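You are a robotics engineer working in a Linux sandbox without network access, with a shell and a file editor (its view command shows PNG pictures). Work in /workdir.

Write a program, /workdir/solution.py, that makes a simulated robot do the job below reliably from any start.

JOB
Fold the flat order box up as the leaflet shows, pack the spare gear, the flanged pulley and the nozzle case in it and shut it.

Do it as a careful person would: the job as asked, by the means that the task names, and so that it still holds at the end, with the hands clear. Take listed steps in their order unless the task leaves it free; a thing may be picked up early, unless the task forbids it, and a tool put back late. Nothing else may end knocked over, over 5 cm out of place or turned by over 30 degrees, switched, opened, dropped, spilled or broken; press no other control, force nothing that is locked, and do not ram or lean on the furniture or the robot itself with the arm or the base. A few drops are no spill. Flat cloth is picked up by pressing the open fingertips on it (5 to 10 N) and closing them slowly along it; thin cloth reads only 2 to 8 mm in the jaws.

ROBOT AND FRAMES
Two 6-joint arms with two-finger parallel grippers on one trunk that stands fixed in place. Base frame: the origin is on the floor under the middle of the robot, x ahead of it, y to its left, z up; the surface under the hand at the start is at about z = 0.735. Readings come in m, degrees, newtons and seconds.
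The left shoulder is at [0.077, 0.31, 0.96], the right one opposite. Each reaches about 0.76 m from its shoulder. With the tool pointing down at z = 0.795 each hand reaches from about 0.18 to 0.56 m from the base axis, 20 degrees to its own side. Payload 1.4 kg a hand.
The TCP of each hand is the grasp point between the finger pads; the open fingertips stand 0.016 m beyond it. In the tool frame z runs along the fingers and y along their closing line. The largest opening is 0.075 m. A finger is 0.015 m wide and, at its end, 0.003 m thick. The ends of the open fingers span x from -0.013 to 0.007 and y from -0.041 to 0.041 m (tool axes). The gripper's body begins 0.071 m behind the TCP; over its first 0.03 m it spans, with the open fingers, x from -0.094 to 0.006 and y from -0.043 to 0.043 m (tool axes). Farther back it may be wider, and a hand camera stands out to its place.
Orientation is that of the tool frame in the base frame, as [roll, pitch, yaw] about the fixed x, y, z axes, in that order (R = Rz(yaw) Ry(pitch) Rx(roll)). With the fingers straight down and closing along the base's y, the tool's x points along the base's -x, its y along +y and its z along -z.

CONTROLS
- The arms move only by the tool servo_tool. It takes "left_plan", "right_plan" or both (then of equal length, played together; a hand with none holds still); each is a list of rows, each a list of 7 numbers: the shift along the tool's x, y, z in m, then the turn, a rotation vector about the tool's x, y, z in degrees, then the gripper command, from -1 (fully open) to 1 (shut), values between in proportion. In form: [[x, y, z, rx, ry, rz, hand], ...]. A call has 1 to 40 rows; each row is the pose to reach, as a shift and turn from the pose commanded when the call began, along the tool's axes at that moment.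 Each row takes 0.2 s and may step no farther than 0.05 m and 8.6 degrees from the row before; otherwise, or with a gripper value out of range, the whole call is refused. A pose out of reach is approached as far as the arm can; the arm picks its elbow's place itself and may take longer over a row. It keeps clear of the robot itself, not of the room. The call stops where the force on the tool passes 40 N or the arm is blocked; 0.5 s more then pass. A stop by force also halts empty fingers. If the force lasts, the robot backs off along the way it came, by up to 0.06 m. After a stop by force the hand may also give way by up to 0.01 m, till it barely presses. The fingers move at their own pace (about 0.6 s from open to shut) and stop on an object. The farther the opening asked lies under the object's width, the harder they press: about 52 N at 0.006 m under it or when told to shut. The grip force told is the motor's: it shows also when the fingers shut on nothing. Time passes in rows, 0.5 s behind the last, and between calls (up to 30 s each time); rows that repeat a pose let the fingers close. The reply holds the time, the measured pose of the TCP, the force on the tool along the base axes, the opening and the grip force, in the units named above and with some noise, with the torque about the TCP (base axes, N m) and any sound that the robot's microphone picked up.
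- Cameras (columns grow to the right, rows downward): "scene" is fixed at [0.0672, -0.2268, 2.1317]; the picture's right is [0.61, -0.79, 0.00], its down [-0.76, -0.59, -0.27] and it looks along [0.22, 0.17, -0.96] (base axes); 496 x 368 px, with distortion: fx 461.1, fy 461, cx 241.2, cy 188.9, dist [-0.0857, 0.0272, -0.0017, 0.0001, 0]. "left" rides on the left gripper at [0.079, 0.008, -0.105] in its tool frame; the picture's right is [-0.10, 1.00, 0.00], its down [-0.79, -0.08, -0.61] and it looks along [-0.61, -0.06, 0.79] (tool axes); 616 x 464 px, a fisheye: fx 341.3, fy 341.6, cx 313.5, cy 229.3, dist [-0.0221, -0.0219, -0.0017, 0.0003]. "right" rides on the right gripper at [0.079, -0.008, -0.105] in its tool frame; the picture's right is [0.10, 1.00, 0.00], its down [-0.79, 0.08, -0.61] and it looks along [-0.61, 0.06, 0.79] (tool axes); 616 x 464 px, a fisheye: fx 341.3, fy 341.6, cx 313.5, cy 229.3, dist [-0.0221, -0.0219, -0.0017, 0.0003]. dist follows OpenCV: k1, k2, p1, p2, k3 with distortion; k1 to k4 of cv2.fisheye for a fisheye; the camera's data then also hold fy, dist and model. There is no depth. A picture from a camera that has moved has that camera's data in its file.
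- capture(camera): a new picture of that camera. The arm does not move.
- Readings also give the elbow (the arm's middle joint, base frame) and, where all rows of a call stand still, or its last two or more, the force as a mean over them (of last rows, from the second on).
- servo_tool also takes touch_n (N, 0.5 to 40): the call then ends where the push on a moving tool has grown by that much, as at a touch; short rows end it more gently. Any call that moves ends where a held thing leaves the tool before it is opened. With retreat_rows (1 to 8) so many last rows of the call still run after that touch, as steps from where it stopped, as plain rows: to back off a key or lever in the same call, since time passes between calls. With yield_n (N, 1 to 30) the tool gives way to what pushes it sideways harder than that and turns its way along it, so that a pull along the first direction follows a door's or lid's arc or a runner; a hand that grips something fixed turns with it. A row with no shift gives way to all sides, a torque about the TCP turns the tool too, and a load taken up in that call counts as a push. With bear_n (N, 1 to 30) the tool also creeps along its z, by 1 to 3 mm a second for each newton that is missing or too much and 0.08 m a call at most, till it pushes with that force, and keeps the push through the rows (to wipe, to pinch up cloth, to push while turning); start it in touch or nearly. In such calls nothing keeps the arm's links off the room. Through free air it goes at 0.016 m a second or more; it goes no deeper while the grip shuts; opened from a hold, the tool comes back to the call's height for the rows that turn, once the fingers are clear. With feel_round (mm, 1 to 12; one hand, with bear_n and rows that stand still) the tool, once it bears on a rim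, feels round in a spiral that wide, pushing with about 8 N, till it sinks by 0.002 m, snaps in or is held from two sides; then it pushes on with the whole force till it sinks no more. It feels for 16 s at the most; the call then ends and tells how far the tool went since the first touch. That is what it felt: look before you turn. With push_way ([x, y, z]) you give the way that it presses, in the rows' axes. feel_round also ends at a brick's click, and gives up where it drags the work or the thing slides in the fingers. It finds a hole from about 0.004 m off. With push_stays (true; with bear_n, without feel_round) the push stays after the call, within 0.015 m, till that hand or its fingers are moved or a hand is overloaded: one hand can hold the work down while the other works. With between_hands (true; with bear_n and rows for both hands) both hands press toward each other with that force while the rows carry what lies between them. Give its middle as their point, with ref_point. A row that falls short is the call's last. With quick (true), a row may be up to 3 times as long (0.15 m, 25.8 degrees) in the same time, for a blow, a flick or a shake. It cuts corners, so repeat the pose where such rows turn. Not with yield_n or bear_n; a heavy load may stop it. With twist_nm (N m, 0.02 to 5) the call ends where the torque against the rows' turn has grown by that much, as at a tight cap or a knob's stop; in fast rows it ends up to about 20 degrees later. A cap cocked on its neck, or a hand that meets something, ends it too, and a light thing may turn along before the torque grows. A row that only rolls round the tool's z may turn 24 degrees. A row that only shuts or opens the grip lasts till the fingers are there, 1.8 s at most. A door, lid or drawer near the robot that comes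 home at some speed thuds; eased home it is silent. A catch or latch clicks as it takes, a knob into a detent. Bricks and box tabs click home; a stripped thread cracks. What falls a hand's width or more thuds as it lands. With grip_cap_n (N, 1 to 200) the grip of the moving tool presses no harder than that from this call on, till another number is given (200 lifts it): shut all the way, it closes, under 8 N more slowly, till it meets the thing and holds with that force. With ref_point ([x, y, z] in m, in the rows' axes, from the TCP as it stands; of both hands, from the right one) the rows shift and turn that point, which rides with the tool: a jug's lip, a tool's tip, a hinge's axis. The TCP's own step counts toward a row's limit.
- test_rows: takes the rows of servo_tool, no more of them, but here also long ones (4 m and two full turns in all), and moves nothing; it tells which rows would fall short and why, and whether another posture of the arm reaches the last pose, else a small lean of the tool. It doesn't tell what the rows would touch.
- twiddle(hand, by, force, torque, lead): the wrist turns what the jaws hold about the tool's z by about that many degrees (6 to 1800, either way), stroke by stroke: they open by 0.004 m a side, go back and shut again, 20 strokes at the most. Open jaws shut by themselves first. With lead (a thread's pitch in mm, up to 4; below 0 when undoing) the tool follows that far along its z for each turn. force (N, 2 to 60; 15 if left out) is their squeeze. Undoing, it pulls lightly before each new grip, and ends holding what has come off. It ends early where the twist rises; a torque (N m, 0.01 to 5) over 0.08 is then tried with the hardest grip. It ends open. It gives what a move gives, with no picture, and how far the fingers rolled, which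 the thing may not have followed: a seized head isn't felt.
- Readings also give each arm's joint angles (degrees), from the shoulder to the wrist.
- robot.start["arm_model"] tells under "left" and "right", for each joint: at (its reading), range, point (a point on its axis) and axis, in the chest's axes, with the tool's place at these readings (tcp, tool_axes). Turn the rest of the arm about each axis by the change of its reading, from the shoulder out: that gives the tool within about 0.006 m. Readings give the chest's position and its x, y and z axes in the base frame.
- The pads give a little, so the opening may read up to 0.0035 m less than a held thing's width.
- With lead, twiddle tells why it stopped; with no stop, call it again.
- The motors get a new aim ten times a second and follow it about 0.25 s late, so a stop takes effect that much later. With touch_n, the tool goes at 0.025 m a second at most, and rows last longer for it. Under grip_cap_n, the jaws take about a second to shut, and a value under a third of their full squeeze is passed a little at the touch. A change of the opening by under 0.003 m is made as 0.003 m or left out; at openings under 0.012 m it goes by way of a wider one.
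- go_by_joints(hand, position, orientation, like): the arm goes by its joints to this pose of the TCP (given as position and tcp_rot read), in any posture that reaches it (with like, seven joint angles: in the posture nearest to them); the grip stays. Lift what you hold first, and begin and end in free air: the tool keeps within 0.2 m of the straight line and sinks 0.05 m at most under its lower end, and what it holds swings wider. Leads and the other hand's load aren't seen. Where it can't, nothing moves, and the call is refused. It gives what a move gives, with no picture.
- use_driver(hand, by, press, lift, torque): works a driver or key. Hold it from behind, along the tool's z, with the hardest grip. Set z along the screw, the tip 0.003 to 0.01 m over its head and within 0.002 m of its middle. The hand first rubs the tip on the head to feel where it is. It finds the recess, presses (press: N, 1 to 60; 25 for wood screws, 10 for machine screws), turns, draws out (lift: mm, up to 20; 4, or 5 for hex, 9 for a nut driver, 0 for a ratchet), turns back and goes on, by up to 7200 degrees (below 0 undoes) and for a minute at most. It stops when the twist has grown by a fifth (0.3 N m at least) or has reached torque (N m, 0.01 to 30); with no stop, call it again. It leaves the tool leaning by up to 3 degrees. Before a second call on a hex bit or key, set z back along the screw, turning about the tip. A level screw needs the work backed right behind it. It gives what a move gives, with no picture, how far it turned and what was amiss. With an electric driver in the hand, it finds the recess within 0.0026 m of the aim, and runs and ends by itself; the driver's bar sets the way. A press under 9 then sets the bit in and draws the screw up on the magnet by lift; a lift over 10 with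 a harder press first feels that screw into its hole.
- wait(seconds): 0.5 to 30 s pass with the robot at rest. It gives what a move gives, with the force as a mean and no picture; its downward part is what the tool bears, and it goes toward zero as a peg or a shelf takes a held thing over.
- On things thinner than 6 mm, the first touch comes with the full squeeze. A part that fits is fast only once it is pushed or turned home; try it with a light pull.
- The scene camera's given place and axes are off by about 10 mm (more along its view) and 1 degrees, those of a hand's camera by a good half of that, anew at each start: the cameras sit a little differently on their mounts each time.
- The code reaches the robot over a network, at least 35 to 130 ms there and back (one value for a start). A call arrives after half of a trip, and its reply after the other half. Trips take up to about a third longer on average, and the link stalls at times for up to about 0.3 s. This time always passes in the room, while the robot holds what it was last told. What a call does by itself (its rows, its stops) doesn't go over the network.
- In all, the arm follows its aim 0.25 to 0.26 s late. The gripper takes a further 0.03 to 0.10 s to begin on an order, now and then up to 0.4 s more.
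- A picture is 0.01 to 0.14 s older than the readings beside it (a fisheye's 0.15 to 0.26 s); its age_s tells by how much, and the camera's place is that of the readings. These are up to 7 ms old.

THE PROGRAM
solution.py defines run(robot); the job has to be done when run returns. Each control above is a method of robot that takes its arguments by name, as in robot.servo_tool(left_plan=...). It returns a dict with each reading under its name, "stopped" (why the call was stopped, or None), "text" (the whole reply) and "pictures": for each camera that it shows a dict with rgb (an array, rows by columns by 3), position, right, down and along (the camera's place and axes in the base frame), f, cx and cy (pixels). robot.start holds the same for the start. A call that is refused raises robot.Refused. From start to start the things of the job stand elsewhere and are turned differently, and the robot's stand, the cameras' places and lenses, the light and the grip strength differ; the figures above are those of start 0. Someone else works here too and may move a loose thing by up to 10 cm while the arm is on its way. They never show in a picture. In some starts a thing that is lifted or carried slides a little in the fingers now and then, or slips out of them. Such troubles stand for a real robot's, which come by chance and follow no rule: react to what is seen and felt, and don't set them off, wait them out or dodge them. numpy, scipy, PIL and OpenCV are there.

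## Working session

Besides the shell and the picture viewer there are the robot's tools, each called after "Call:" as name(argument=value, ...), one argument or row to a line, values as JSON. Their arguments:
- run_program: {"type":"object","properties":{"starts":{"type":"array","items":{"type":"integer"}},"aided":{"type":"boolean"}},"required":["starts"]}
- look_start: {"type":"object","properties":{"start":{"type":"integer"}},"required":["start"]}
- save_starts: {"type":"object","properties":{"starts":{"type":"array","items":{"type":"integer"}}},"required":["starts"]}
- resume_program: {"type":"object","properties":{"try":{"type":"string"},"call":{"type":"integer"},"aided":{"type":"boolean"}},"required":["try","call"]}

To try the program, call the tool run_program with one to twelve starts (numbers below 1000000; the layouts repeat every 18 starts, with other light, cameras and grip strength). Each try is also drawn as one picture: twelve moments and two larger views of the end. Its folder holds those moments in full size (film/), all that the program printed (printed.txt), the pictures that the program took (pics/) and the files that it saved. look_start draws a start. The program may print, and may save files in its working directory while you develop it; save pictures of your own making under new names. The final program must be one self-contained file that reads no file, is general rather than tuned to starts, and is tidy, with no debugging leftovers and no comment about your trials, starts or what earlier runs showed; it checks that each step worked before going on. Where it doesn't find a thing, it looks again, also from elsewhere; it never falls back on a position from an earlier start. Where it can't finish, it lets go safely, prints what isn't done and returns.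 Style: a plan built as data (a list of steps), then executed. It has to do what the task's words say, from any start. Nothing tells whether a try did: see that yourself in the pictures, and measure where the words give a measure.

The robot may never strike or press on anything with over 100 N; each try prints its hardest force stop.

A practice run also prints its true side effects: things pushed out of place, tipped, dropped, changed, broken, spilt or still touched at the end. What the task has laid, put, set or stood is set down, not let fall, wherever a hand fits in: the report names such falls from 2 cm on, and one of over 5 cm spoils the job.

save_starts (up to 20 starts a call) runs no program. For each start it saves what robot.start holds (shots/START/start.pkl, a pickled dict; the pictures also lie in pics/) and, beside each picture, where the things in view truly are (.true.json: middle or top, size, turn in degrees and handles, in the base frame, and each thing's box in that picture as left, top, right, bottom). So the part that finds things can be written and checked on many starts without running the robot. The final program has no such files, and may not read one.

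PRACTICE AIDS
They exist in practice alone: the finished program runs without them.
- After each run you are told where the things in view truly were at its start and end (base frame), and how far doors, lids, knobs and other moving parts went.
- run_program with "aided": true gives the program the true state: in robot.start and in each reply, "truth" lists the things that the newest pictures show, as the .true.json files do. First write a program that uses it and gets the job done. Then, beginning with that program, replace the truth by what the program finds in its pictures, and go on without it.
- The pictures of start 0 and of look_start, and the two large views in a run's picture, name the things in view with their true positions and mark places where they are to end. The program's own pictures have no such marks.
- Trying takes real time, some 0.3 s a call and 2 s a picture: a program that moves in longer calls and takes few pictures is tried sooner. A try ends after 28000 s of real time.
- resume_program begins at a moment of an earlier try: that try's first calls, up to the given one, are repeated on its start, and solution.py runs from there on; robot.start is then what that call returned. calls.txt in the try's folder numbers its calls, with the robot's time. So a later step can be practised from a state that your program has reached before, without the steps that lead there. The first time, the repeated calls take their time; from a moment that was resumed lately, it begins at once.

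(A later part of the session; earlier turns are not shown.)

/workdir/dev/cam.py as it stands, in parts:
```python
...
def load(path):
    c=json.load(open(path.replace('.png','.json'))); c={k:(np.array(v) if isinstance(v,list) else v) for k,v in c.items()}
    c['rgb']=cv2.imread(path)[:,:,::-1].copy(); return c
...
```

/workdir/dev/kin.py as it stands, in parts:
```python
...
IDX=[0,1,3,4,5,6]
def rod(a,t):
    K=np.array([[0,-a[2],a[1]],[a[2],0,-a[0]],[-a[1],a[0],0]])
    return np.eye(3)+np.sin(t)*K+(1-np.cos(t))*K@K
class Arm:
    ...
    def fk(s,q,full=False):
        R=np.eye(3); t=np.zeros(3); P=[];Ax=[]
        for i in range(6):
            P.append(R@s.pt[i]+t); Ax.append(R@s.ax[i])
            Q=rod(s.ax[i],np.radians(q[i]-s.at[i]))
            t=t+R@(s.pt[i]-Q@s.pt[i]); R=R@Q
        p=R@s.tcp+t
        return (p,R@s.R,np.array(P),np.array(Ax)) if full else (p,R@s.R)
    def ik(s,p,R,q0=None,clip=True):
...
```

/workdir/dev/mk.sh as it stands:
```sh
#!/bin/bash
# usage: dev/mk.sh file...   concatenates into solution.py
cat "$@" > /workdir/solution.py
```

View /workdir/m0.png

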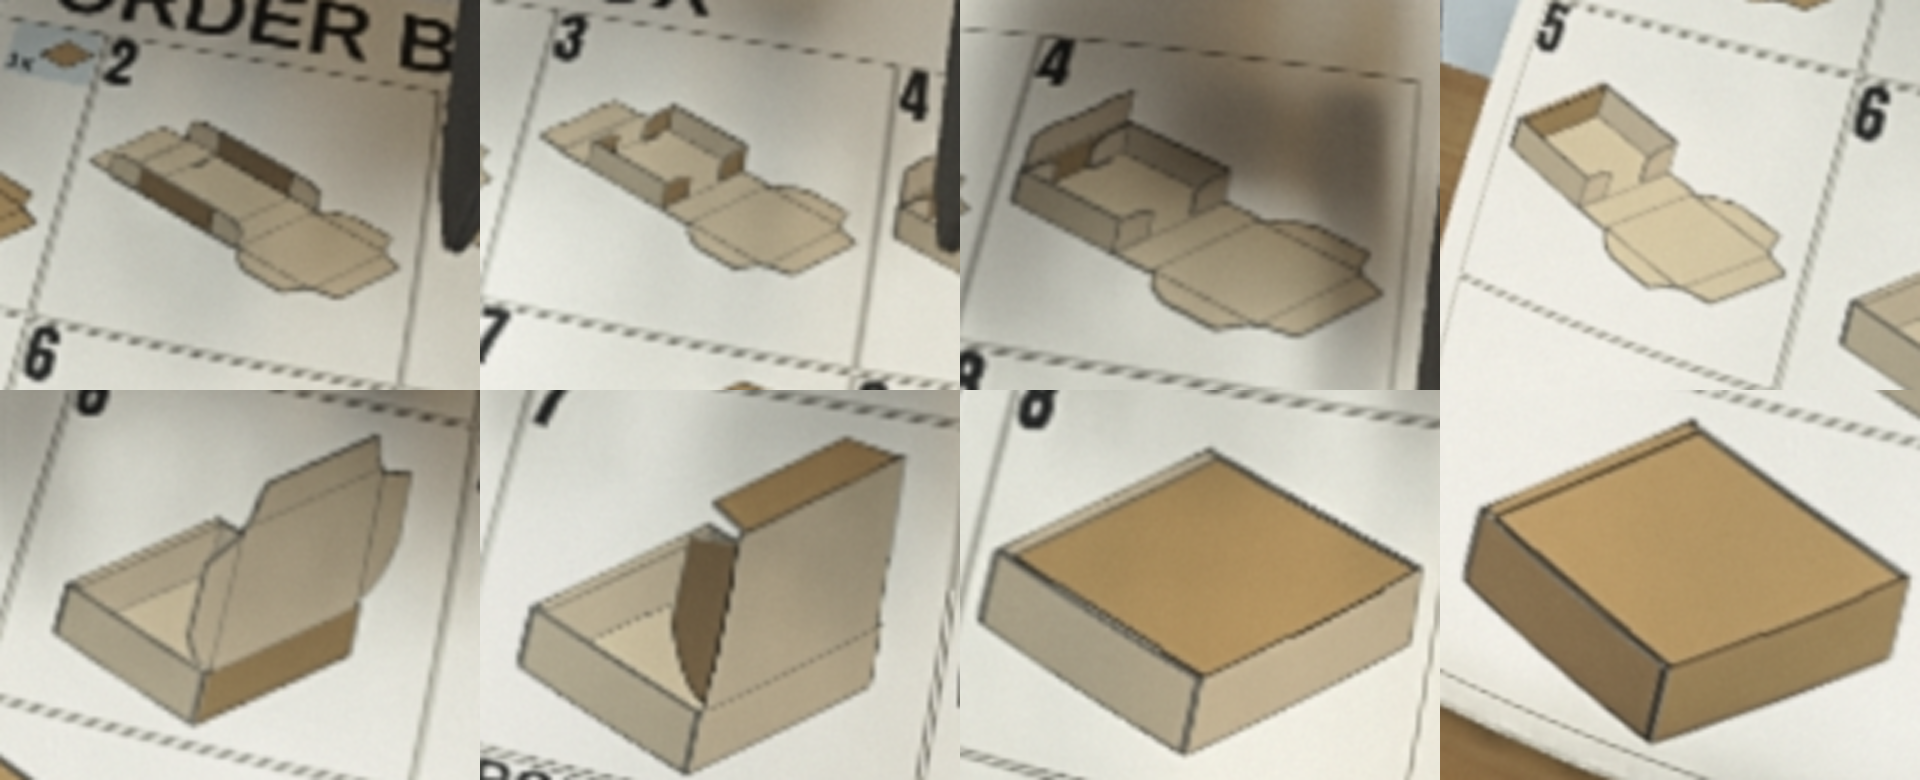

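View /workdir/m1.png

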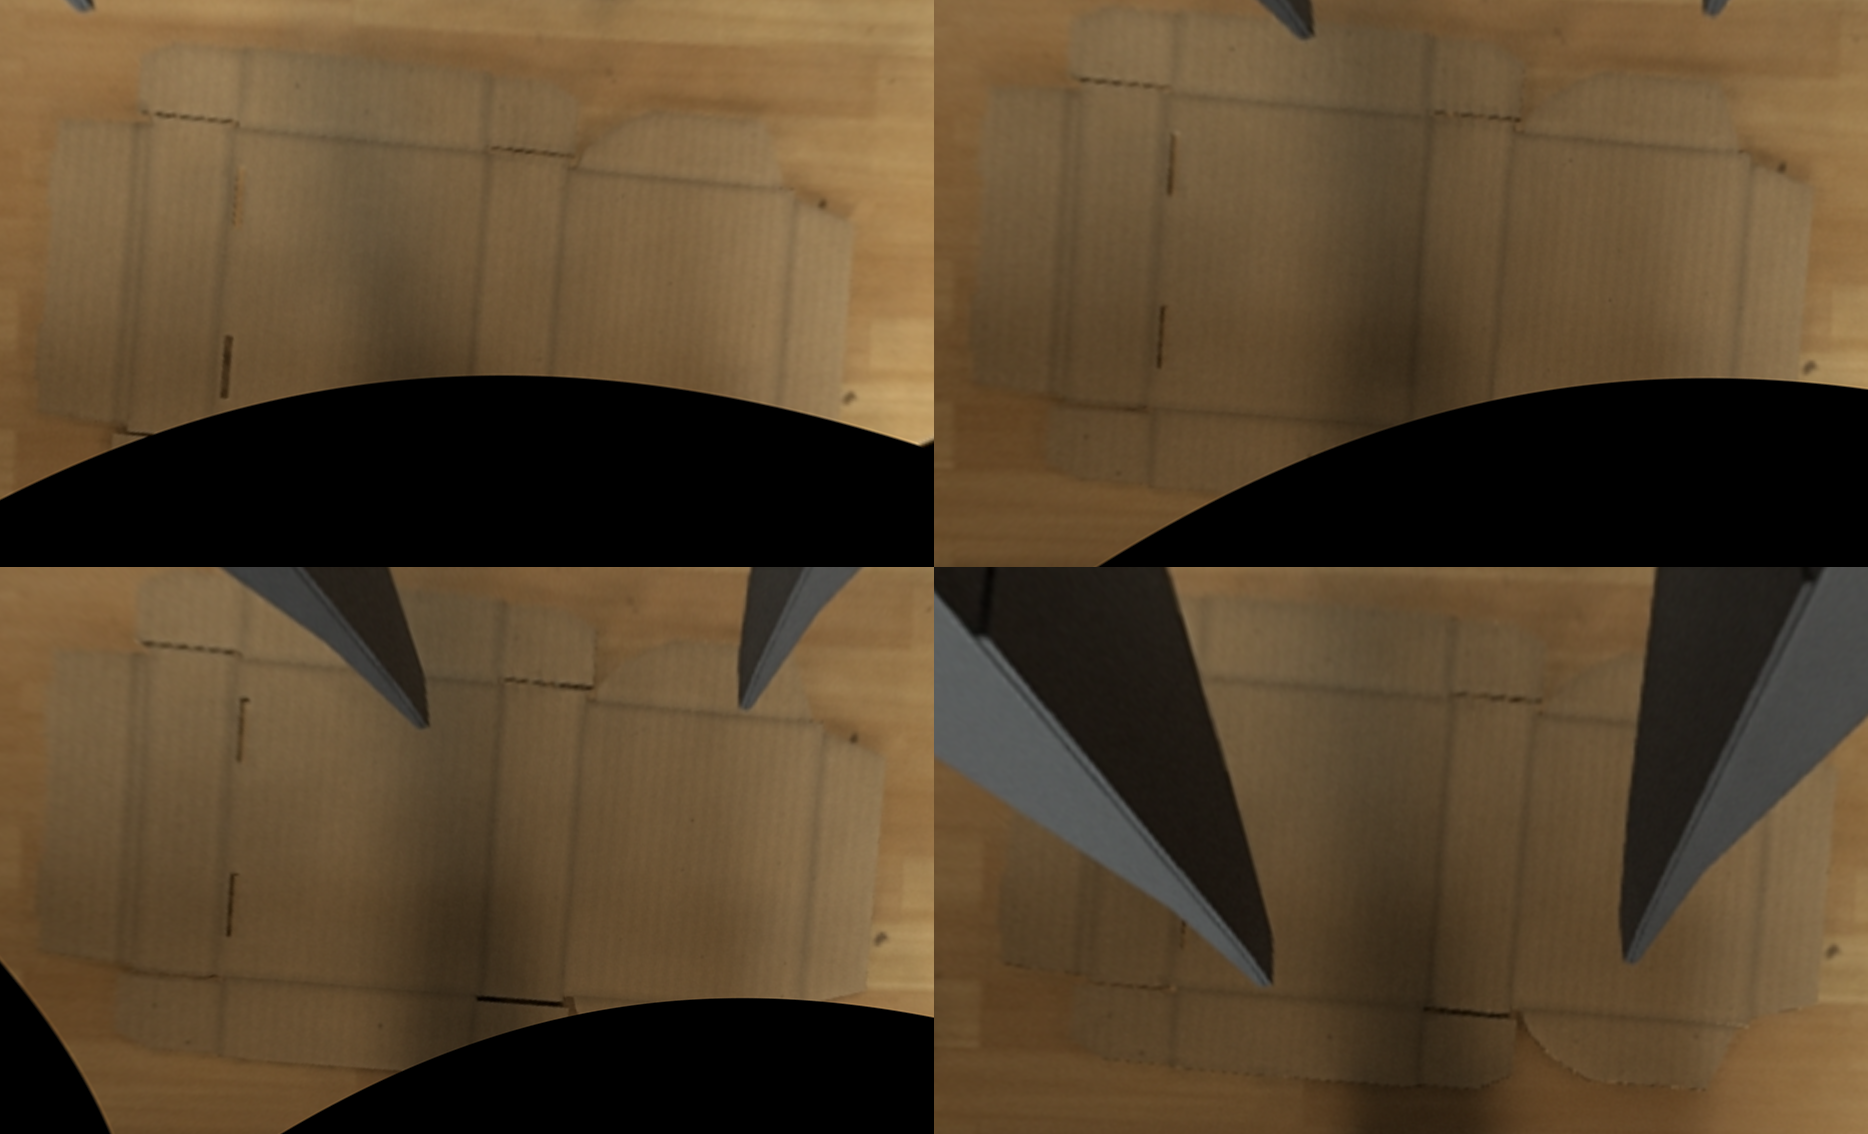

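```bash
cd /workdir; cat > dev/lib0.py <<'EOF'

def Rx(a): return rod([1,0,0],np.radians(a))
def Ry(a): return rod([0,1,0],np.radians(a))
def Rz(a): return rod([0,0,1],np.radians(a))
DOWN=np.diag([-1.,1,-1])
def ori(az,tilt,roll): return Rz(az)@Ry(-tilt)@DOWN@Rz(roll)
def rv(R): return Rot.from_matrix(R).as_rotvec(degrees=True)
def fromrv(w): return Rot.from_rotvec(w,degrees=True).as_matrix()
SH={'left':np.array([0.06,0.3]),'right':np.array([0.06,-0.3])}
def azim(h,p): d=np.array(p[:2])-SH[h]; return np.degrees(np.arctan2(d[1],d[0]))
np.set_printoptions(precision=4,suppress=True,linewidth=200)
class Rig:
    def __init__(s,robot):
        s.robot=robot; s.r=robot.start; s.arm={h:Arm(robot.start,h) for h in SH}
        s.cmd={h:s.meas(h) for h in SH}; s.g={h:-1 for h in SH}; s.T={}; s.note(s.r); s.log=[]
    def note(s,r):
        t=r.get('truth')
        if t:
            if isinstance(t,dict): t=t.get('things',t)
            s.seen=[x['name'] for x in t]
            for x in t: s.T[x['name']]=x
    def meas(s,h): return np.array(s.r[h+'_position']),Rot.from_euler('xyz',s.r[h+'_tcp_rot'],degrees=True).as_matrix()
    def q(s,h): return np.array(s.r[h+'_joint angles'])[IDX]
    def angles(s):
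        ab=lambda n:''.join(w[0] for w in n[15:].split())
        b=s.T.get('flat order box',{})
        return ' '.join('%s=%.0f'%(ab(n),t['now']) for n,t in s.T.items() if 'now' in t and n in s.seen and abs(t['now'])>0.4)+' box %s %s t%s'%(b.get('centre'),b.get('yaw'),b.get('tilt'))
    def play(s,paths,tag='',**kw):
        n=max(len(v) for v in paths.values())
        for k in range(0,n,40):
            a={}
            for h,v in paths.items():
                v=(list(v)+[v[-1]]*n)[:n][k:k+40]; p0,R0=s.cmd[h]
                a[h+'_plan']=[[float(x) for x in np.r_[R0.T@(p-p0),rv(R0.T@R),g]] for p,R,g in v]
                s.cmd[h]=v[-1][:2]; s.g[h]=v[-1][2]
            s.r=s.robot.servo_tool(**a,**kw); s.note(s.r)
            odd=[l for l in s.r['text'].split('\n') if not l.startswith(('left_','right_','chest','time','left joints','right joints'))]
            for h in paths:
                p,R=s.meas(h); s.log.append((h,s.cmd[h],{k:v for k,v in s.r.items() if k!='pictures'}))
                print('%5.1f %s %s p'%(s.r['time'],tag,h[0]),p,'e',np.round((s.cmd[h][0]-p)*1e3,1),np.round(rv(s.cmd[h][1]@R.T),1),'F',s.r[h+'_ft_force'],'w',s.r[h+'_gripper_width'],'|',s.angles())
            if odd or s.r['stopped']: print('   !!',s.r['stopped'],odd)
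            if s.r['stopped'] or any('reach' in l or 'short' in l for l in odd):
                for h in paths: s.cmd[h]=s.meas(h)
                break
    def line(s,h,way,v=0.03,w=7):
        p0,R0=s.cmd[h]; g0=s.g[h]; out=[]
        for it in way:
            p,R,g=it[:3]; vv=it[3] if len(it)>3 else v
            p=p0 if p is None else np.array(p,float); R=R0 if R is None else R; g=g0 if g is None else g
            d=rv(R0.T@R); n=int(max(np.linalg.norm(p-p0)/vv,np.linalg.norm(d)/w))+1
            out+=[(p0+(p-p0)*k/n,R0@fromrv(d*k/n),g0+(g-g0)*k/n) for k in range(1,n+1)]
            p0,R0,g0=p,R,g
        return out
    def go(s,h,p=None,R=None,g=None,v=0.03,tag='',**kw): s.play({h:s.line(h,[(p,R,g)],v)},tag,**kw)
    def snap(s,c):
        r=s.robot.capture(camera=c); s.note(r); s.log.append(('snap',c,{k:v for k,v in s.r.items() if k!='pictures'},{k:v for k,v in r.items() if k!='pictures'})); return r['pictures'][c]
    def save(s): pickle.dump(s.log,open('log.pkl','wb'))
def grip(w): return float(np.clip(1-2*w/0.075,-1,1))
EOF
cat > dev/p2.py <<'EOF'
def run(robot):
    G=Rig(robot); print(type(robot.start['truth']))
    b=G.T['flat order box']; c=np.array(b['centre']); c[2]=0.735; B=Rz(b['yaw'])
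    W=lambda x,y,z: c+B@np.array([x,y,z])
    G.go('right',[0.3,-0.4,0.95],ori(0,0,0))
    p=W(-0.02,-0.055,0.003); R=ori(azim('left',p),40,0); t=R[:,2]*0.016
    G.play({'left':G.line('left',[([0.42,0.1,0.95],R,1),(p-t+[0,0,0.05],R,1)])})
    G.snap('left'); G.snap('scene')
    for dz in [0.02,0.01,0.005,0,-0.005,-0.01,-0.015,-0.02]: G.go('left',p-t+[0,0,dz],tag='hold')
    G.snap('left')
    R=ori(b['yaw']-180,25,90); t=R[:,2]*0.016
    G.go('right',W(0.16,0.02,0.10)-t,R,1)
    G.snap('right')
    for dz in [0.02,0.01,0.005,0,-0.005,-0.01]: G.go('right',W(0.16,0.02,dz)-t,tag='down')
    G.snap('right'); G.snap('scene')
    for x in [0.15,0.14,0.135,0.13,0.125]: G.go('right',W(x,0.02,-0.004)-t,tag='in',v=0.004)
    G.snap('right'); G.snap('scene')
    for x,z in [(0.125,0.002),(0.125,0.008),(0.122,0.015),(0.118,0.02),(0.11,0.03),(0.10,0.035),(0.09,0.04)]: G.go('right',W(x,0.02,z)-t,tag='up',v=0.004)
    G.snap('right'); G.snap('scene')
    G.go('right',W(0.16,0.02,0.05)-t)
    for k in range(3):
        G.note(robot.wait(seconds=3)); print(G.angles())
    G.snap('right'); G.snap('scene'); print(G.angles())
    G.save()
EOF
dev/mk.sh dev/kin.py dev/lib0.py dev/p2.py
```

```text
(no output)
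```

Call:
run_program(
  starts=[3],
  aided=true,
)

```text
start 3: the program ran to its end; ended at 52 s after 45 calls; force stops 6, the hardest at 47 N; side effects: none; picture: runs/004_start3/film.png
truly, at the start (base frame, m): flat order box middle [0.489, -0.182, 0.736], turned 177.0 degrees; spare gear middle [0.403, 0.12, 0.754], turned -78.0 degrees; flat order box inside top [0.489, -0.184, 0.738], turned 177.0 degrees; flanged pulley middle [0.484, 0.138, 0.754], turned -78.0 degrees; nozzle case middle [0.565, 0.156, 0.754], turned -74.0 degrees; flat order box right side middle [0.373, -0.176, 0.736], turned to 0.0 degrees (shut 90.0, open 0.0); flat order box right front ear middle [0.379, -0.074, 0.736], turned to -0.0 degrees (shut 90.0, open 0.0); flat order box right back ear middle [0.368, -0.276, 0.736], turned to 0.0 degrees (shut 90.0, open 0.0); flat order box front wall middle [0.494, -0.082, 0.736], turned to -0.0 degrees (shut 90.0, open 0.0); flat order box wall top middle [0.496, -0.054, 0.736], turned to -0.0 degrees (shut 90.0, open 0.0); flat order box inner wall middle [0.497, -0.028, 0.736], turned to 0.0 degrees (shut 90.0, open 0.0); flat order box back wall middle [0.483, -0.283, 0.736], turned to -0.0 degrees (shut 90.0, open 0.0); flat order box right lid wing middle [0.373, -0.376, 0.736], turned to 0.0 degrees (shut 90.0, open 0.0); flat order box lid middle [0.478, -0.378, 0.736], turned to 0.0 degrees (shut 90.0, open 0.0); flat order box left side middle [0.604, -0.189, 0.736], turned to 0.0 degrees (shut 90.0, open 0.0); flat order box left front ear middle [0.61, -0.087, 0.736], turned to -0.0 degrees (shut 90.0, open 0.0)
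truly, at the end (base frame, m): flat order box middle [0.492, -0.186, 0.737], turned 176.0 degrees; flat order box inside top [0.492, -0.188, 0.738], turned 176.0 degrees; flanged pulley middle [0.484, 0.138, 0.754], turned -78.0 degrees; flat order box front wall middle [0.499, -0.086, 0.737], turned to 0.0 degrees (shut 90.0, open 0.0); flat order box wall top middle [0.501, -0.058, 0.737], turned to -0.0 degrees (shut 90.0, open 0.0); flat order box right side middle [0.377, -0.179, 0.737], turned to 0.0 degrees (shut 90.0, open 0.0); flat order box inner wall middle [0.502, -0.031, 0.737], turned to -0.0 degrees (shut 90.0, open 0.0); flat order box left front ear middle [0.614, -0.091, 0.737], turned to 0.0 degrees (shut 90.0, open 0.0); flat order box right back ear middle [0.371, -0.279, 0.737], turned to 0.0 degrees (shut 90.0, open 0.0); flat order box left side middle [0.608, -0.193, 0.737], turned to 0.0 degrees (shut 90.0, open 0.0); flat order box right front ear middle [0.384, -0.076, 0.737], turned to 0.0 degrees (shut 90.0, open 0.0); flat order box back wall middle [0.486, -0.287, 0.737], turned to -0.0 degrees (shut 90.0, open 0.0); flat order box left back ear middle [0.601, -0.293, 0.737], turned to 0.0 degrees (shut 90.0, open 0.0); flat order box right lid wing middle [0.375, -0.378, 0.737], turned to 0.0 degrees (shut 90.0, open 0.0); flat order box lid middle [0.48, -0.382, 0.737], turned to 0.0 degrees (shut 90.0, open 0.0); order board middle [0.479, 0.137, 0.74], turned -78.0 degrees
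truly, parts that move: flat order box right side turns from 90 (shut) to 0 (open) degrees: 0 at the start, 0 to 0 on the way, 0 at the end; flat order box right front ear turns from 90 (shut) to 0 (open) degrees: -0 at the start, -0 to -0 on the way, 0 at the end; flat order box right back ear turns from 90 (shut) to 0 (open) degrees: 0 at the start, 0 to 0 on the way, 0 at the end; flat order box front wall turns from 90 (shut) to 0 (open) degrees: -0 at the start, -0 to -0 on the way, 0 at the end; flat order box wall top turns from 90 (shut) to 0 (open) degrees: -0 at the start, -0 to -0 on the way, -0 at the end; flat order box inner wall turns from 90 (shut) to 0 (open) degrees: 0 at the start, 0 to 0 on the way, -0 at the end; flat order box back wall turns from 90 (shut) to 0 (open) degrees: -0 at the start, -0 to -0 on the way, -0 at the end; flat order box right lid wing turns from 90 (shut) to 0 (open) degrees: 0 at the start, 0 to 0 on the way, 0 at the end
 at 47 N (the readings are from after the stop); the commanded pose is now the measured one ['stops so far: 5, the hardest at 47 N', 'stopped in row 7 (right hand): the force on the tool passed its limit at 47 N (the readings are from after the stop); the commanded pose is now the measured one']
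 31.2 in r p [ 0.3276 -0.1944  0.7581] e [ 28.8  -0.7 -12.6] [-1.6 -1.7 -0.4] F [0.0, -2.0, 3.0] w 0.0 |  box [0.492, -0.186, 0.737] 176.0 t0
   !! stopped in row 7 (right hand): the force on the tool passed its limit at 42 N (the readings are from after the stop); the commanded pose is now the measured one ['stops so far: 6, the hardest at 47 N', 'stopped in row 7 (right hand): the force on the tool passed its limit at 42 N (the readings are from after the stop); the commanded pose is now the measured one']
 33.5 up r p [ 0.3308 -0.1956  0.7555] e [25.6  0.5 -4. ] [-1.1 -4.5 -0.8] F [-16.1, -8.3, 33.8] w 0.0007 |  box [0.492, -0.186, 0.737] 176.0 t0
   !! None ['stops so far: 6, the hardest at 47 N']
 34.5 up r p [ 0.3311 -0.1953  0.7564] e [25.3  0.2  1.1] [-1.1 -4.6 -0.8] F [-12.1, -7.1, 25.1] w 0.0003 |  box [0.492, -0.186, 0.737] 176.0 t0
   !! None ['stops so far: 6, the hardest at 47 N']
 35.4 up r p [ 0.3315 -0.1951  0.7569] e [27.9 -0.1  7.6] [-0.4 -5.4 -1.1] F [-9.1, -3.4, 11.5] w 0.0003 |  box [0.492, -0.186, 0.737] 176.0 t0
   !! None ['stops so far: 6, the hardest at 47 N']
 36.4 up r p [ 0.3594 -0.1951  0.7674] e [ 4.  -0.3  2.1] [ 0.3 -0.5 -0.5] F [0.5, -1.1, 1.1] w 0.0 |  box [0.492, -0.186, 0.737] 176.0 t0
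   !! None ['stops so far: 6, the hardest at 47 N']
 37.7 up r p [ 0.3673 -0.1949  0.7737] e [ 4.1 -1.   5.8] [ 0.4 -0.4 -0.2] F [1.0, -0.5, -2.0] w 0.0 |  box [0.492, -0.186, 0.737] 176.0 t0
   !! None ['stops so far: 6, the hardest at 47 N']
 38.8 up r p [ 0.3784 -0.1952  0.7803] e [ 2.9 -1.2  4.2] [ 0.3 -0.2  0.1] F [-1.1, 1.4, -1.0] w 0.0 |  box [0.492, -0.186, 0.737] 176.0 t0
   !! None ['stops so far: 6, the hardest at 47 N']
 40.0 up r p [ 0.3892 -0.1962  0.7861] e [ 2.1 -0.7  3.4] [0.4 0.2 0.1] F [-1.7, 0.7, -1.0] w 0.0 |  box [0.492, -0.186, 0.737] 176.0 t0
   !! None ['stops so far: 6, the hardest at 47 N']
 41.2  r p [ 0.3203 -0.1938  0.7955] e [1.1 0.6 4. ] [ 0.4 -0.4 -0.1] F [2.4, -0.8, -1.2] w 0.0 |  box [0.492, -0.186, 0.737] 176.0 t0
   !! None ['stops so far: 6, the hardest at 47 N']
 box [0.492, -0.186, 0.737] 176.0 t0
 box [0.492, -0.186, 0.737] 176.0 t0
 box [0.492, -0.186, 0.737] 176.0 t0
 box [0.492, -0.186, 0.737] 176.0 t0
```

```bash
cd /workdir; grep -v 'None \[.stops so far' runs/004_start3/printed.txt | cut -c1-220| head -40; cat > dev/mont.py <<'EOF'
import sys,cv2,glob,numpy as np
# usage: mont.py run [cols] [filter...]   montage of the program's pictures
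run=glob.glob('/workdir/runs/%03d_*'%int(sys.argv[1]))[0]; cols=int(sys.argv[2]) if len(sys.argv)>2 else 3
f=[x for x in sorted(glob.glob(run+'/pics/*.png')) if '/000_' not in x]
if len(sys.argv)>3:
    a=sys.argv[3]
    if ':' in a: i,j=a.split(':'); f=f[int(i or 0):int(j) if j else None]
    else: f=[x for x in f if any(k in x.split('/')[-1] for k in sys.argv[3:])]
ims=[]
for n in f:
    im=cv2.imread(n)
    if 'scene' not in n: im=im[::-1,::-1]
    im=cv2.resize(im,(616,464)).copy(); cv2.putText(im,n.split('/')[-1][:-4],(5,455),0,0.7,(0,255,255),2); ims.append(im)
while len(ims)%cols: ims.append(ims[0]*0)
m=np.vstack([np.hstack(ims[i:i+cols]) for i in range(0,len(ims),cols)])
s=min(1,1850/m.shape[1],1400/m.shape[0]); cv2.imwrite('/workdir/m0.png',cv2.resize(m,None,fx=s,fy=s,interpolation=cv2.INTER_AREA))
EOF
python3 dev/mont.py 4 3 0:6
```

```text
<class 'list'>
  2.4  r p [ 0.2963 -0.4003  0.9506] e [ 3.7  0.3 -0.6] [ 0.1 -0.3  0.2] F [-4.0, 2.4, -1.8] w 0.0749 |  box [0.489, -0.182, 0.736] 177.0 t0
  7.7  l p [ 0.5046 -0.1194  0.8054] e [-0.2 -1.6 -5.1] [0.6 0.4 0.1] F [-7.0, 6.1, 1.8] w 0.0 |  box [0.489, -0.182, 0.736] 177.0 t0
  8.9 hold l p [ 0.5064 -0.1228  0.7805] e [ -2.    1.8 -10.2] [0.9 0.6 0.2] F [-3.4, 4.2, 2.6] w 0.0 |  box [0.489, -0.182, 0.736] 177.0 t0
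  9.7 hold l p [ 0.5056 -0.1219  0.7673] e [-1.2  0.9 -7. ] [0.5 0.2 0.1] F [0.2, 0.4, 1.1] w 0.0 |  box [0.489, -0.182, 0.736] 177.0 t0
 10.4 hold l p [ 0.5069 -0.1234  0.7654] e [ -2.5   2.4 -10.1] [0.9 0.6 0.2] F [1.1, -0.4, 0.4] w 0.0 |  box [0.489, -0.182, 0.736] 177.0 t0
 11.2 hold l p [ 0.5069 -0.1223  0.7598] e [-2.5  1.3 -9.5] [0.7 0.4 0.1] F [-1.7, 1.6, 1.6] w 0.0 |  box [0.489, -0.182, 0.736] 177.0 t0
 11.9 hold l p [ 0.5068 -0.1234  0.7568] e [ -2.4   2.4 -11.5] [0.9 0.6 0.2] F [0.0, 0.4, 1.8] w 0.0 |  box [0.489, -0.182, 0.737] 177.0 t0
 12.7 hold l p [ 0.5088 -0.125   0.7563] e [ -4.4   4.  -16. ] [1.3 1.1 0.1] F [-1.7, 1.7, 2.9] w 0.0 |  box [0.49, -0.183, 0.737] 177.0 t0
 13.4 hold l p [ 0.5099 -0.1261  0.7557] e [ -5.5   5.1 -20.4] [1.6 1.4 0.1] F [-7.0, 6.3, 5.4] w 0.0 |  box [0.49, -0.184, 0.736] 177.0 t0
 14.2 hold l p [ 0.5116 -0.1287  0.7559] e [ -7.2   7.7 -25.6] [2.2 2.  0.1] F [-3.4, 2.1, 4.0] w 0.0 |  box [0.492, -0.186, 0.736] 176.0 t0
 17.6  r p [ 0.3222 -0.1928  0.8527] e [-0.8 -0.4 -3.2] [-0.4  0.4 -0.4] F [2.2, 0.3, 0.8] w 0.0 |  box [0.492, -0.186, 0.736] 176.0 t0
 18.8 down r p [ 0.3238 -0.1922  0.773 ] e [-2.4 -1.  -3.5] [-0.5  0.7 -0.2] F [0.3, 0.2, 2.2] w 0.0 |  box [0.492, -0.186, 0.736] 176.0 t0
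 19.5 down r p [ 0.3221 -0.1924  0.7621] e [-0.7 -0.8 -2.6] [-0.4  0.3 -0.2] F [0.0, -0.4, 2.0] w 0.0 |  box [0.492, -0.186, 0.736] 176.0 t0
 20.3 down r p [ 0.3214 -0.1921  0.7567] e [ 0.  -1.1 -2.2] [-0.3  0.3 -0.2] F [0.3, -0.4, 3.6] w 0.0 |  box [0.492, -0.186, 0.736] 176.0 t0
 21.0 down r p [ 0.3214 -0.1928  0.756 ] e [ 0.  -0.4 -6.5] [-0.5  0.6 -0.2] F [-7.9, -3.2, 18.0] w 0.0 |  box [0.492, -0.186, 0.736] 176.0 t0
 21.8 down r p [ 0.3213 -0.1926  0.7551] e [  0.1  -0.6 -10.6] [-0.6  1.1 -0.2] F [-13.2, -6.0, 31.5] w 0.0 |  box [0.492, -0.186, 0.736] 176.0 t0
 22.7 down r p [ 0.3231 -0.1925  0.7571] e [ -1.7  -0.7 -17.6] [-0.9  1.9  0.1] F [0.8, -0.6, 3.0] w 0.0 |  box [0.492, -0.186, 0.737] 176.0 t0
   !! stopped in row 1 (right hand): the force on the tool passed its limit at 47 N (the readings are from after the stop); the commanded pose is now the measured one ['stops so far: 1, the hardest at 47 N', 'stopped in 
 24.4 in r p [ 0.3231 -0.1931  0.7571] e [  8.3  -0.7 -11.6] [-0.7 -0.1 -0.2] F [-0.9, -1.3, 4.5] w 0.0 |  box [0.492, -0.186, 0.737] 176.0 t0
   !! stopped in row 4 (right hand): the force on the tool passed its limit at 43 N (the readings are from after the stop); the commanded pose is now the measured one ['stops so far: 2, the hardest at 47 N', 'stopped in 
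 26.1 in r p [ 0.3232 -0.1935  0.7571] e [ 18.2  -0.8 -11.6] [-1.5 -0.9 -0.5] F [-0.6, -0.8, 2.7] w 0.0 |  box [0.492, -0.186, 0.737] 176.0 t0
   !! stopped in row 6 (right hand): the force on the tool passed its limit at 44 N (the readings are from after the stop); the commanded pose is now the measured one ['stops so far: 3, the hardest at 47 N', 'stopped in 
 27.6 in r p [ 0.3238 -0.1942  0.7571] e [ 22.6  -0.4 -11.6] [-1.2 -1.  -0.2] F [0.1, -0.8, 3.5] w 0.0 |  box [0.492, -0.186, 0.737] 176.0 t0
   !! stopped in row 6 (right hand): the force on the tool passed its limit at 45 N (the readings are from after the stop); the commanded pose is now the measured one ['stops so far: 4, the hardest at 47 N', 'stopped in 
 29.4 in r p [ 0.3251 -0.1943  0.7576] e [ 26.3  -0.5 -12.1] [-1.1 -1.5 -0.6] F [-0.7, 0.3, 2.3] w 0.0 |  box [0.492, -0.186, 0.737] 176.0 t0
   !! stopped in row 7 (right hand): the force on the tool passed its limit at 47 N (the readings are from after the stop); the commanded pose is now the measured one ['stops so far: 5, the hardest at 47 N', 'stopped in 
 31.2 in r p [ 0.3276 -0.1944  0.7581] e [ 28.8  -0.7 -12.6] [-1.6 -1.7 -0.4] F [0.0, -2.0, 3.0] w 0.0 |  box [0.492, -0.186, 0.737] 176.0 t0
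   !! stopped in row 7 (right hand): the force on the tool passed its limit at 42 N (the readings are from after the stop); the commanded pose is now the measured one ['stops so far: 6, the hardest at 47 N', 'stopped in 
 33.5 up r p [ 0.3308 -0.1956  0.7555] e [25.6  0.5 -4. ] [-1.1 -4.5 -0.8] F [-16.1, -8.3, 33.8] w 0.0007 |  box [0.492, -0.186, 0.737] 176.0 t0
 34.5 up r p [ 0.3311 -0.1953  0.7564] e [25.3  0.2  1.1] [-1.1 -4.6 -0.8] F [-12.1, -7.1, 25.1] w 0.0003 |  box [0.492, -0.186, 0.737] 176.0 t0
 35.4 up r p [ 0.3315 -0.1951  0.7569] e [27.9 -0.1  7.6] [-0.4 -5.4 -1.1] F [-9.1, -3.4, 11.5] w 0.0003 |  box [0.492, -0.186, 0.737] 176.0 t0
 36.4 up r p [ 0.3594 -0.1951  0.7674] e [ 4.  -0.3  2.1] [ 0.3 -0.5 -0.5] F [0.5, -1.1, 1.1] w 0.0 |  box [0.492, -0.186, 0.737] 176.0 t0
 37.7 up r p [ 0.3673 -0.1949  0.7737] e [ 4.1 -1.   5.8] [ 0.4 -0.4 -0.2] F [1.0, -0.5, -2.0] w 0.0 |  box [0.492, -0.186, 0.737] 176.0 t0
 38.8 up r p [ 0.3784 -0.1952  0.7803] e [ 2.9 -1.2  4.2] [ 0.3 -0.2  0.1] F [-1.1, 1.4, -1.0] w 0.0 |  box [0.492, -0.186, 0.737] 176.0 t0
 40.0 up r p [ 0.3892 -0.1962  0.7861] e [ 2.1 -0.7  3.4] [0.4 0.2 0.1] F [-1.7, 0.7, -1.0] w 0.0 |  box [0.492, -0.186, 0.737] 176.0 t0
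 41.2  r p [ 0.3203 -0.1938  0.7955] e [1.1 0.6 4. ] [ 0.4 -0.4 -0.1] F [2.4, -0.8, -1.2] w 0.0 |  box [0.492, -0.186, 0.737] 176.0 t0
 box [0.492, -0.186, 0.737] 176.0 t0
 box [0.492, -0.186, 0.737] 176.0 t0
 box [0.492, -0.186, 0.737] 176.0 t0
```

View /workdir/m0.png

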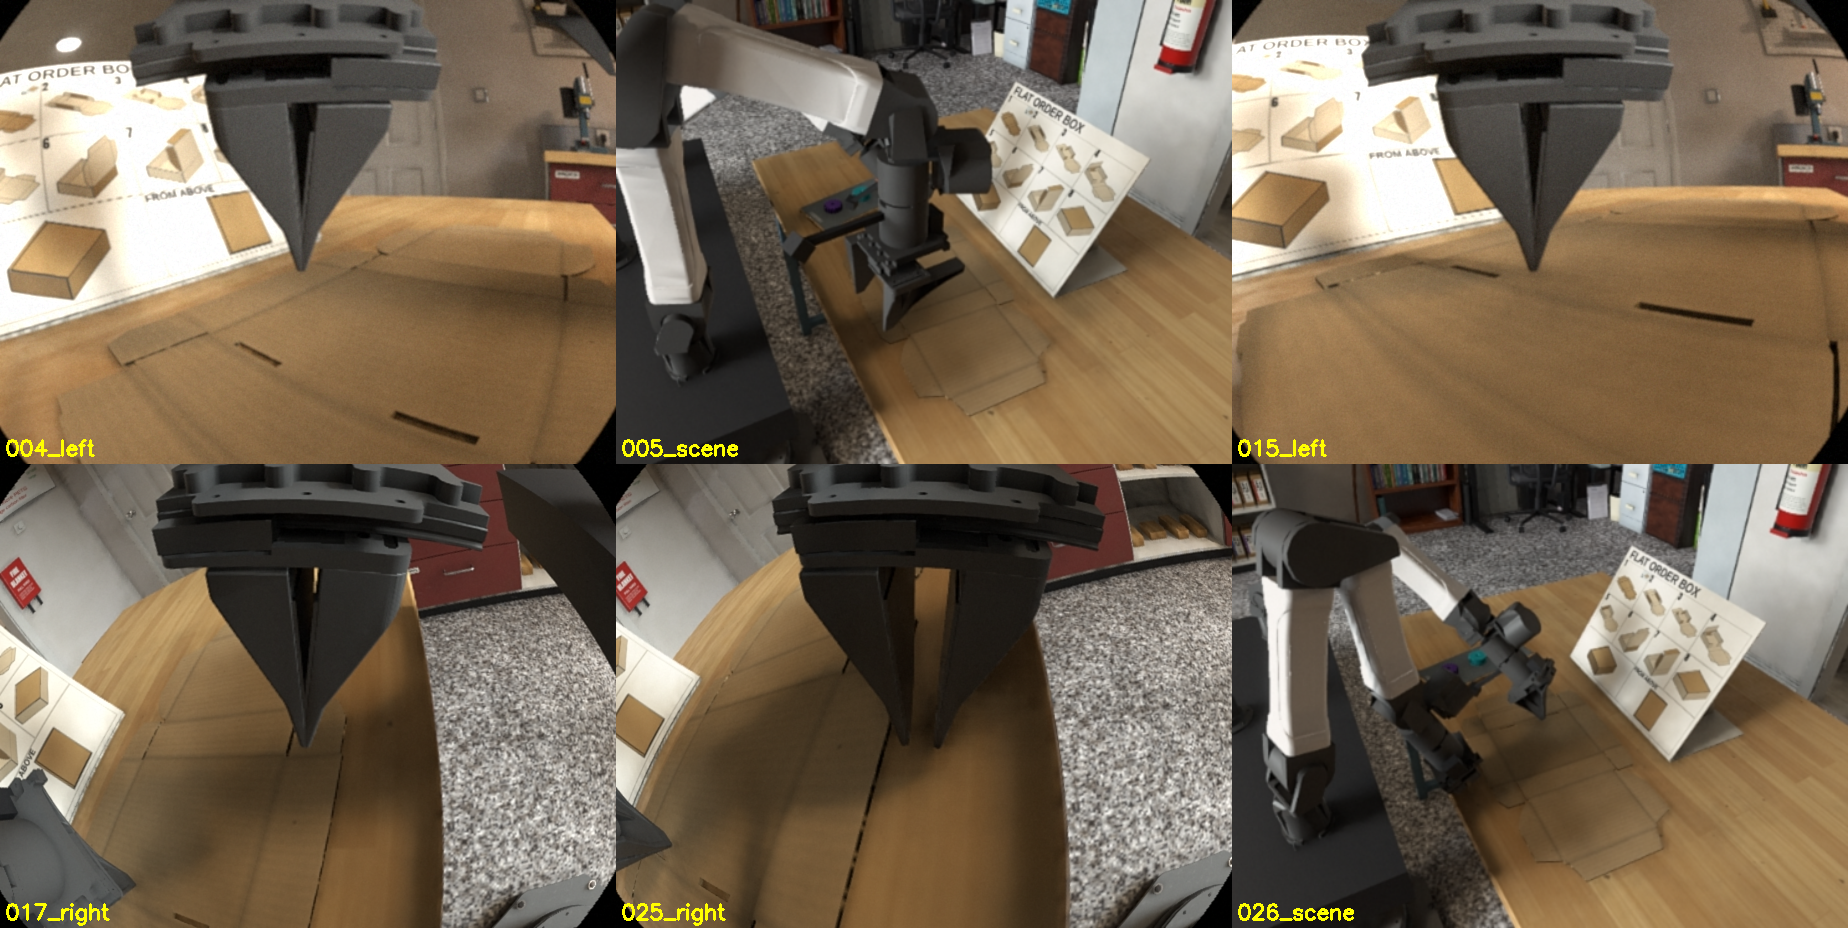

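```bash
cd /workdir; cat > dev/an1.py <<'EOF'
import sys; sys.path.insert(0,'/workdir/dev')
from kin import *
import glob
np.set_printoptions(precision=2,suppress=True,linewidth=200)
run=glob.glob('/workdir/runs/%03d_*'%int(sys.argv[1]))[0]
st=pickle.load(open('/workdir/shots/%s/start.pkl'%run.split('start')[-1],'rb'))
log=pickle.load(open(run+'/log.pkl','rb'))
for e in log:
    if e[0]=='snap': continue
    h,(p,R),r=e; a=Arm(st,h); q=np.array(r[h+'_joint angles'])[IDX]
    if r['stopped']: continue
    pm=np.array(r[h+'_position']); Rm=Rot.from_euler('xyz',r[h+'_tcp_rot'],degrees=True).as_matrix()
    qm,_=a.ik(pm,Rm,q); qc,_=a.ik(p,R,q)
    pp,RR,P,Ax=a.fk(qm,True); J=np.vstack([np.cross(Ax,pp-P).T,Ax.T])
    tau=-J.T@np.r_[r[h+'_ft_force'],r[h+'_wrist_torque']]
    print(h[0],'%.1f'%r['time'],'q',q,'dq',qc-qm,'tau',tau,'k',tau/np.radians(qc-qm))
EOF
python3 dev/an1.py 4
```

```text
r 2.4 q [-19.6   6.2 104.8  69.3  90.2 -19.4] dq [ 0.21  0.5  -0.48 -0.27 -0.19  0.01] tau [-0.15 -0.48 -1.63 -1.03  0.12 -0.13] k [ -40.05  -54.71  194.95  216.    -36.52 -714.82]
l 7.7 q [43.2 59.7 61.9 17.7 89.6 -0.2] dq [ 0.2   1.33 -1.72  1.09  0.29  0.11] tau [-0.23 -0.32 -1.96 -1.68  0.07 -0.01] k [-67.28 -13.61  65.46 -87.97  14.08  -5.81]
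l 8.9 q [43.4 62.8 61.9 14.3 89.7 -0.1] dq [ 0.11  1.14 -0.3   0.17  0.4   0.12] tau [ 0.35  0.54 -0.72 -0.84 -0.06  0.1 ] k [ 179.55   27.27  134.63 -292.56   -7.99   48.  ]
l 9.7 q [43.3 64.2 61.9 13.3 89.6 -0.1] dq [ 0.11  0.78 -0.1  -0.18  0.33  0.04] tau [ 0.24  0.54  0.27  0.02 -0.06  0.03] k [ 128.65   40.07 -153.88   -7.34  -10.16   49.99]
l 10.4 q [43.4 64.6 62.  12.4 89.7 -0.1] dq [ 0.1   0.99 -0.03  0.04  0.4   0.11] tau [ 0.28  0.4   0.43  0.23 -0.04  0.  ] k [ 156.82   23.47 -981.39  342.54   -5.79    0.46]
l 11.2 q [43.3 65.2 62.  12.  89.7 -0.1] dq [ 0.17  0.99 -0.08 -0.11  0.38  0.09] tau [-0.02  0.43 -0.21 -0.35  0.01  0.02] k [ -7.53  24.62 145.23 181.86   2.22   9.75]
l 11.9 q [43.4 65.6 62.1 11.4 89.7 -0.1] dq [ 0.09  1.22 -0.15 -0.07  0.39  0.1 ] tau [ 0.17  0.97  0.51  0.12 -0.05  0.03] k [ 103.01   45.92 -199.96 -102.59   -7.59   16.31]
l 12.7 q [43.4 65.8 62.  10.4 89.7 -0.1] dq [ 0.1   1.6  -0.19  0.29  0.33  0.03] tau [ 0.01  1.21  0.25 -0.17  0.02  0.02] k [  6.01  43.33 -74.18 -32.81   2.83  33.52]
l 13.4 q [43.4 66.  62.   9.8 89.7  0. ] dq [ 0.1   2.03 -0.2   0.27  0.33  0.03] tau [-0.18  1.26 -1.05 -1.31  0.07  0.01] k [-104.16   35.66  296.46 -274.87   12.36   10.4 ]
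l 14.2 q [43.4 66.3 62.   8.9 89.7  0. ] dq [ 0.02  2.45 -0.22  0.67  0.28 -0.03] tau [-0.58  1.56  0.18 -0.33  0.18  0.02] k [-1567.56    36.53   -46.34   -28.12    37.42   -44.52]
r 17.6 q [ 19.2 -11.8 151.5  16.4  98.9 110. ] dq [ 0.28  0.69  0.08 -0.16  0.47  0.54] tau [ 0.11  0.35  0.96  0.47 -0.05 -0.05] k [  21.79   29.47  698.92 -171.85   -5.71   -4.94]
r 18.8 q [ 19.2  10.2 159.3 -13.6  98.9 110.2] dq [ 0.17  0.72 -0.06  0.22  0.33  0.26] tau [-0.02  0.58  0.57  0.26  0.04 -0.04] k [  -6.75   46.51 -570.62   67.8     6.11   -8.64]
r 19.5 q [ 19.3  13.8 159.7 -17.3  98.9 110.3] dq [ 0.11  0.7  -0.11 -0.13  0.36  0.18] tau [ 0.11  0.48  0.32  0.17 -0.04 -0.04] k [  59.33   38.91 -161.81  -75.46   -6.88  -13.35]
r 20.3 q [ 19.4  15.7 159.9 -19.3  98.9 110.3] dq [-0.11  0.64 -0.22 -0.03  0.19  0.02] tau [ 0.11  0.93  0.71  0.39 -0.04 -0.04] k [ -57.75   82.43 -182.81 -822.58  -11.28 -110.22]
r 21.0 q [ 19.3  16.1 160.3 -20.6  98.9 110.3] dq [ 0.14  2.16 -0.54 -0.84  0.35  0.21] tau [-0.08  2.78 -0.69 -0.01  0.27  0.05] k [-34.37  73.71  72.97   0.41  44.63  13.75]
r 21.8 q [ 19.3  16.5 160.8 -21.8  99.  110.3] dq [ 0.07  3.53 -1.01 -1.21  0.32  0.15] tau [ 0.12  5.03 -0.99  0.25  0.31 -0.03] k [100.03  81.68  56.23 -12.    55.51 -12.8 ]
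r 33.5 q [ 10.3  18.6 152.3  -9.   85.9 103.4] dq [ 0.45  3.7  -1.8  -6.18  2.24  0.5 ] tau [ 0.73  5.09 -2.1  -1.38  0.73  0.18] k [93.96 78.81 66.97 12.76 18.64 20.05]
r 34.5 q [ 10.3  18.5 152.1  -8.4  85.9 103.4] dq [ 0.4   2.15 -1.68 -4.84  2.25  0.47] tau [ 0.78  3.7  -1.69 -1.14  0.47  0.12] k [110.15  98.65  57.62  13.44  11.9   14.57]
r 35.4 q [ 10.6  18.3 151.2  -6.6  86.5 103.4] dq [-0.09  0.65 -1.55 -4.3   1.66  0.44] tau [ 0.02  1.   -2.35 -1.35  0.31  0.22] k [-11.14  88.13  86.77  17.99  10.75  29.  ]
r 36.4 q [ 10.6  18.2 148.8  -8.6  88.1 103.3] dq [-0.23 -0.08 -0.35 -0.12 -0.09  0.28] tau [ 0.29  0.28  0.27  0.08 -0.13  0.04] k [ -72.34 -199.05  -43.03  -36.43   79.86    9.07]
r 37.7 q [ 10.4  17.6 146.9  -6.3  88.2 103.3] dq [-0.49 -0.94 -0.63  1.1  -0.38 -0.11] tau [ 0.22 -0.4  -0.01  0.04 -0.15  0.01] k [-25.45  24.18   1.09   2.03  22.73  -3.7 ]
r 38.8 q [  9.9  17.5 144.3  -3.8  88.2 103.2] dq [-0.53 -0.57 -0.6   0.93 -0.46 -0.47] tau [-0.54 -0.38 -0.51 -0.2   0.23  0.05] k [ 58.49  38.12  49.23 -12.26 -28.04  -5.77]
r 40.0 q [  9.5  17.5 141.9  -1.8  88.1 102.8] dq [-0.49 -0.33 -0.78  1.24 -0.63 -0.4 ] tau [-0.4  -0.53 -0.85 -0.38  0.13  0.08] k [ 46.63  93.    62.26 -17.5  -11.93 -11.94]
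r 41.2 q [ 13.1   3.8 156.3  -1.8  89.3 105.9] dq [-0.08 -1.01 -0.06  0.58 -0.24  0.17] tau [ 0.44 -0.01  0.58  0.29 -0.28 -0.07] k [-336.71    0.62 -537.53   28.85   66.3   -24.06]
```

```bash
cd /workdir; python3 - <<'EOF'
s=open('dev/lib0.py').read()
s=s.replace("'left joints','right joints'))]","'left joints','right joints','stops so far'))]")
s=s.replace("'F',s.r[h+'_ft_force'],","'F',s.force(h).round(1),")
s=s.replace("    def angles(s):","""    def force(s,h):
        a=s.arm[h]; qm,_=a.ik(*s.meas(h),s.q(h)); qc,_=a.ik(*s.cmd[h],qm)
        pp,RR,P,Ax=a.fk(qm,True); pp=pp+RR[:,2]*0.016; Jv=np.cross(Ax,pp-P)
        tau=np.radians(qc-qm)*[80,80,80,10,10,10]; w=1/np.array([.3,1,.6,.1,.08,.08])
        return -np.linalg.lstsq(Jv*w[:,None],tau*w,rcond=None)[0]
    def touch(s,h,d,far=0.03,n=2.0,tag='touch'):
        p,R=s.cmd[h]; s.play({h:s.line(h,[(p+np.array(d)*far,R,None)],0.003)},tag,touch_n=n)
    def angles(s):""")
open('dev/lib0.py','w').write(s)
EOF
cat > dev/p2.py <<'EOF'
def run(robot):
    G=Rig(robot)
    b=G.T['flat order box']; c=np.array(b['centre']); c[2]=0.735; B=Rz(b['yaw'])
    W=lambda x,y,z: c+B@np.array([x,y,z])
    G.go('right',[0.3,-0.4,0.95],ori(0,0,0))
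    p=W(-0.02,-0.055,0.003); R=ori(azim('left',p),40,0); t=R[:,2]*0.016
    G.play({'left':G.line('left',[([0.42,0.1,0.95],R,1),(p-t+[0,0,0.05],R,1)])})
    G.go('left',p-t+[0,0,-0.025],tag='hold',v=0.01)
    R=ori(b['yaw']-180,25,90); t=R[:,2]*0.016
    G.go('right',W(0.16,0.02,0.10)-t,R,1)
    G.go('right',W(0.155,0.02,0.02)-t,R,1)
    G.go('right',W(0.155,0.02,0.002)-t,R,1,v=0.004)
    G.snap('right')
    for x in [0.145,0.14,0.135,0.13,0.125]: G.go('right',W(x,0.02,0.003)-t,tag='in',v=0.004)
    G.snap('right')
    for x,z in [(0.125,0.008),(0.125,0.014),(0.122,0.021),(0.118,0.026),(0.11,0.036),(0.10,0.04),(0.09,0.04),(0.08,0.04)]: G.go('right',W(x,0.02,z)-t,tag='up',v=0.004)
    G.snap('right'); G.snap('scene')
    G.go('right',W(0.16,0.02,0.05)-t)
    for k in range(3):
        G.note(robot.wait(seconds=3)); print(G.angles())
    G.snap('right'); G.snap('scene'); print(G.angles())
    G.save()
EOF
dev/mk.sh dev/kin.py dev/lib0.py dev/p2.py
```

```text
(no output)
```

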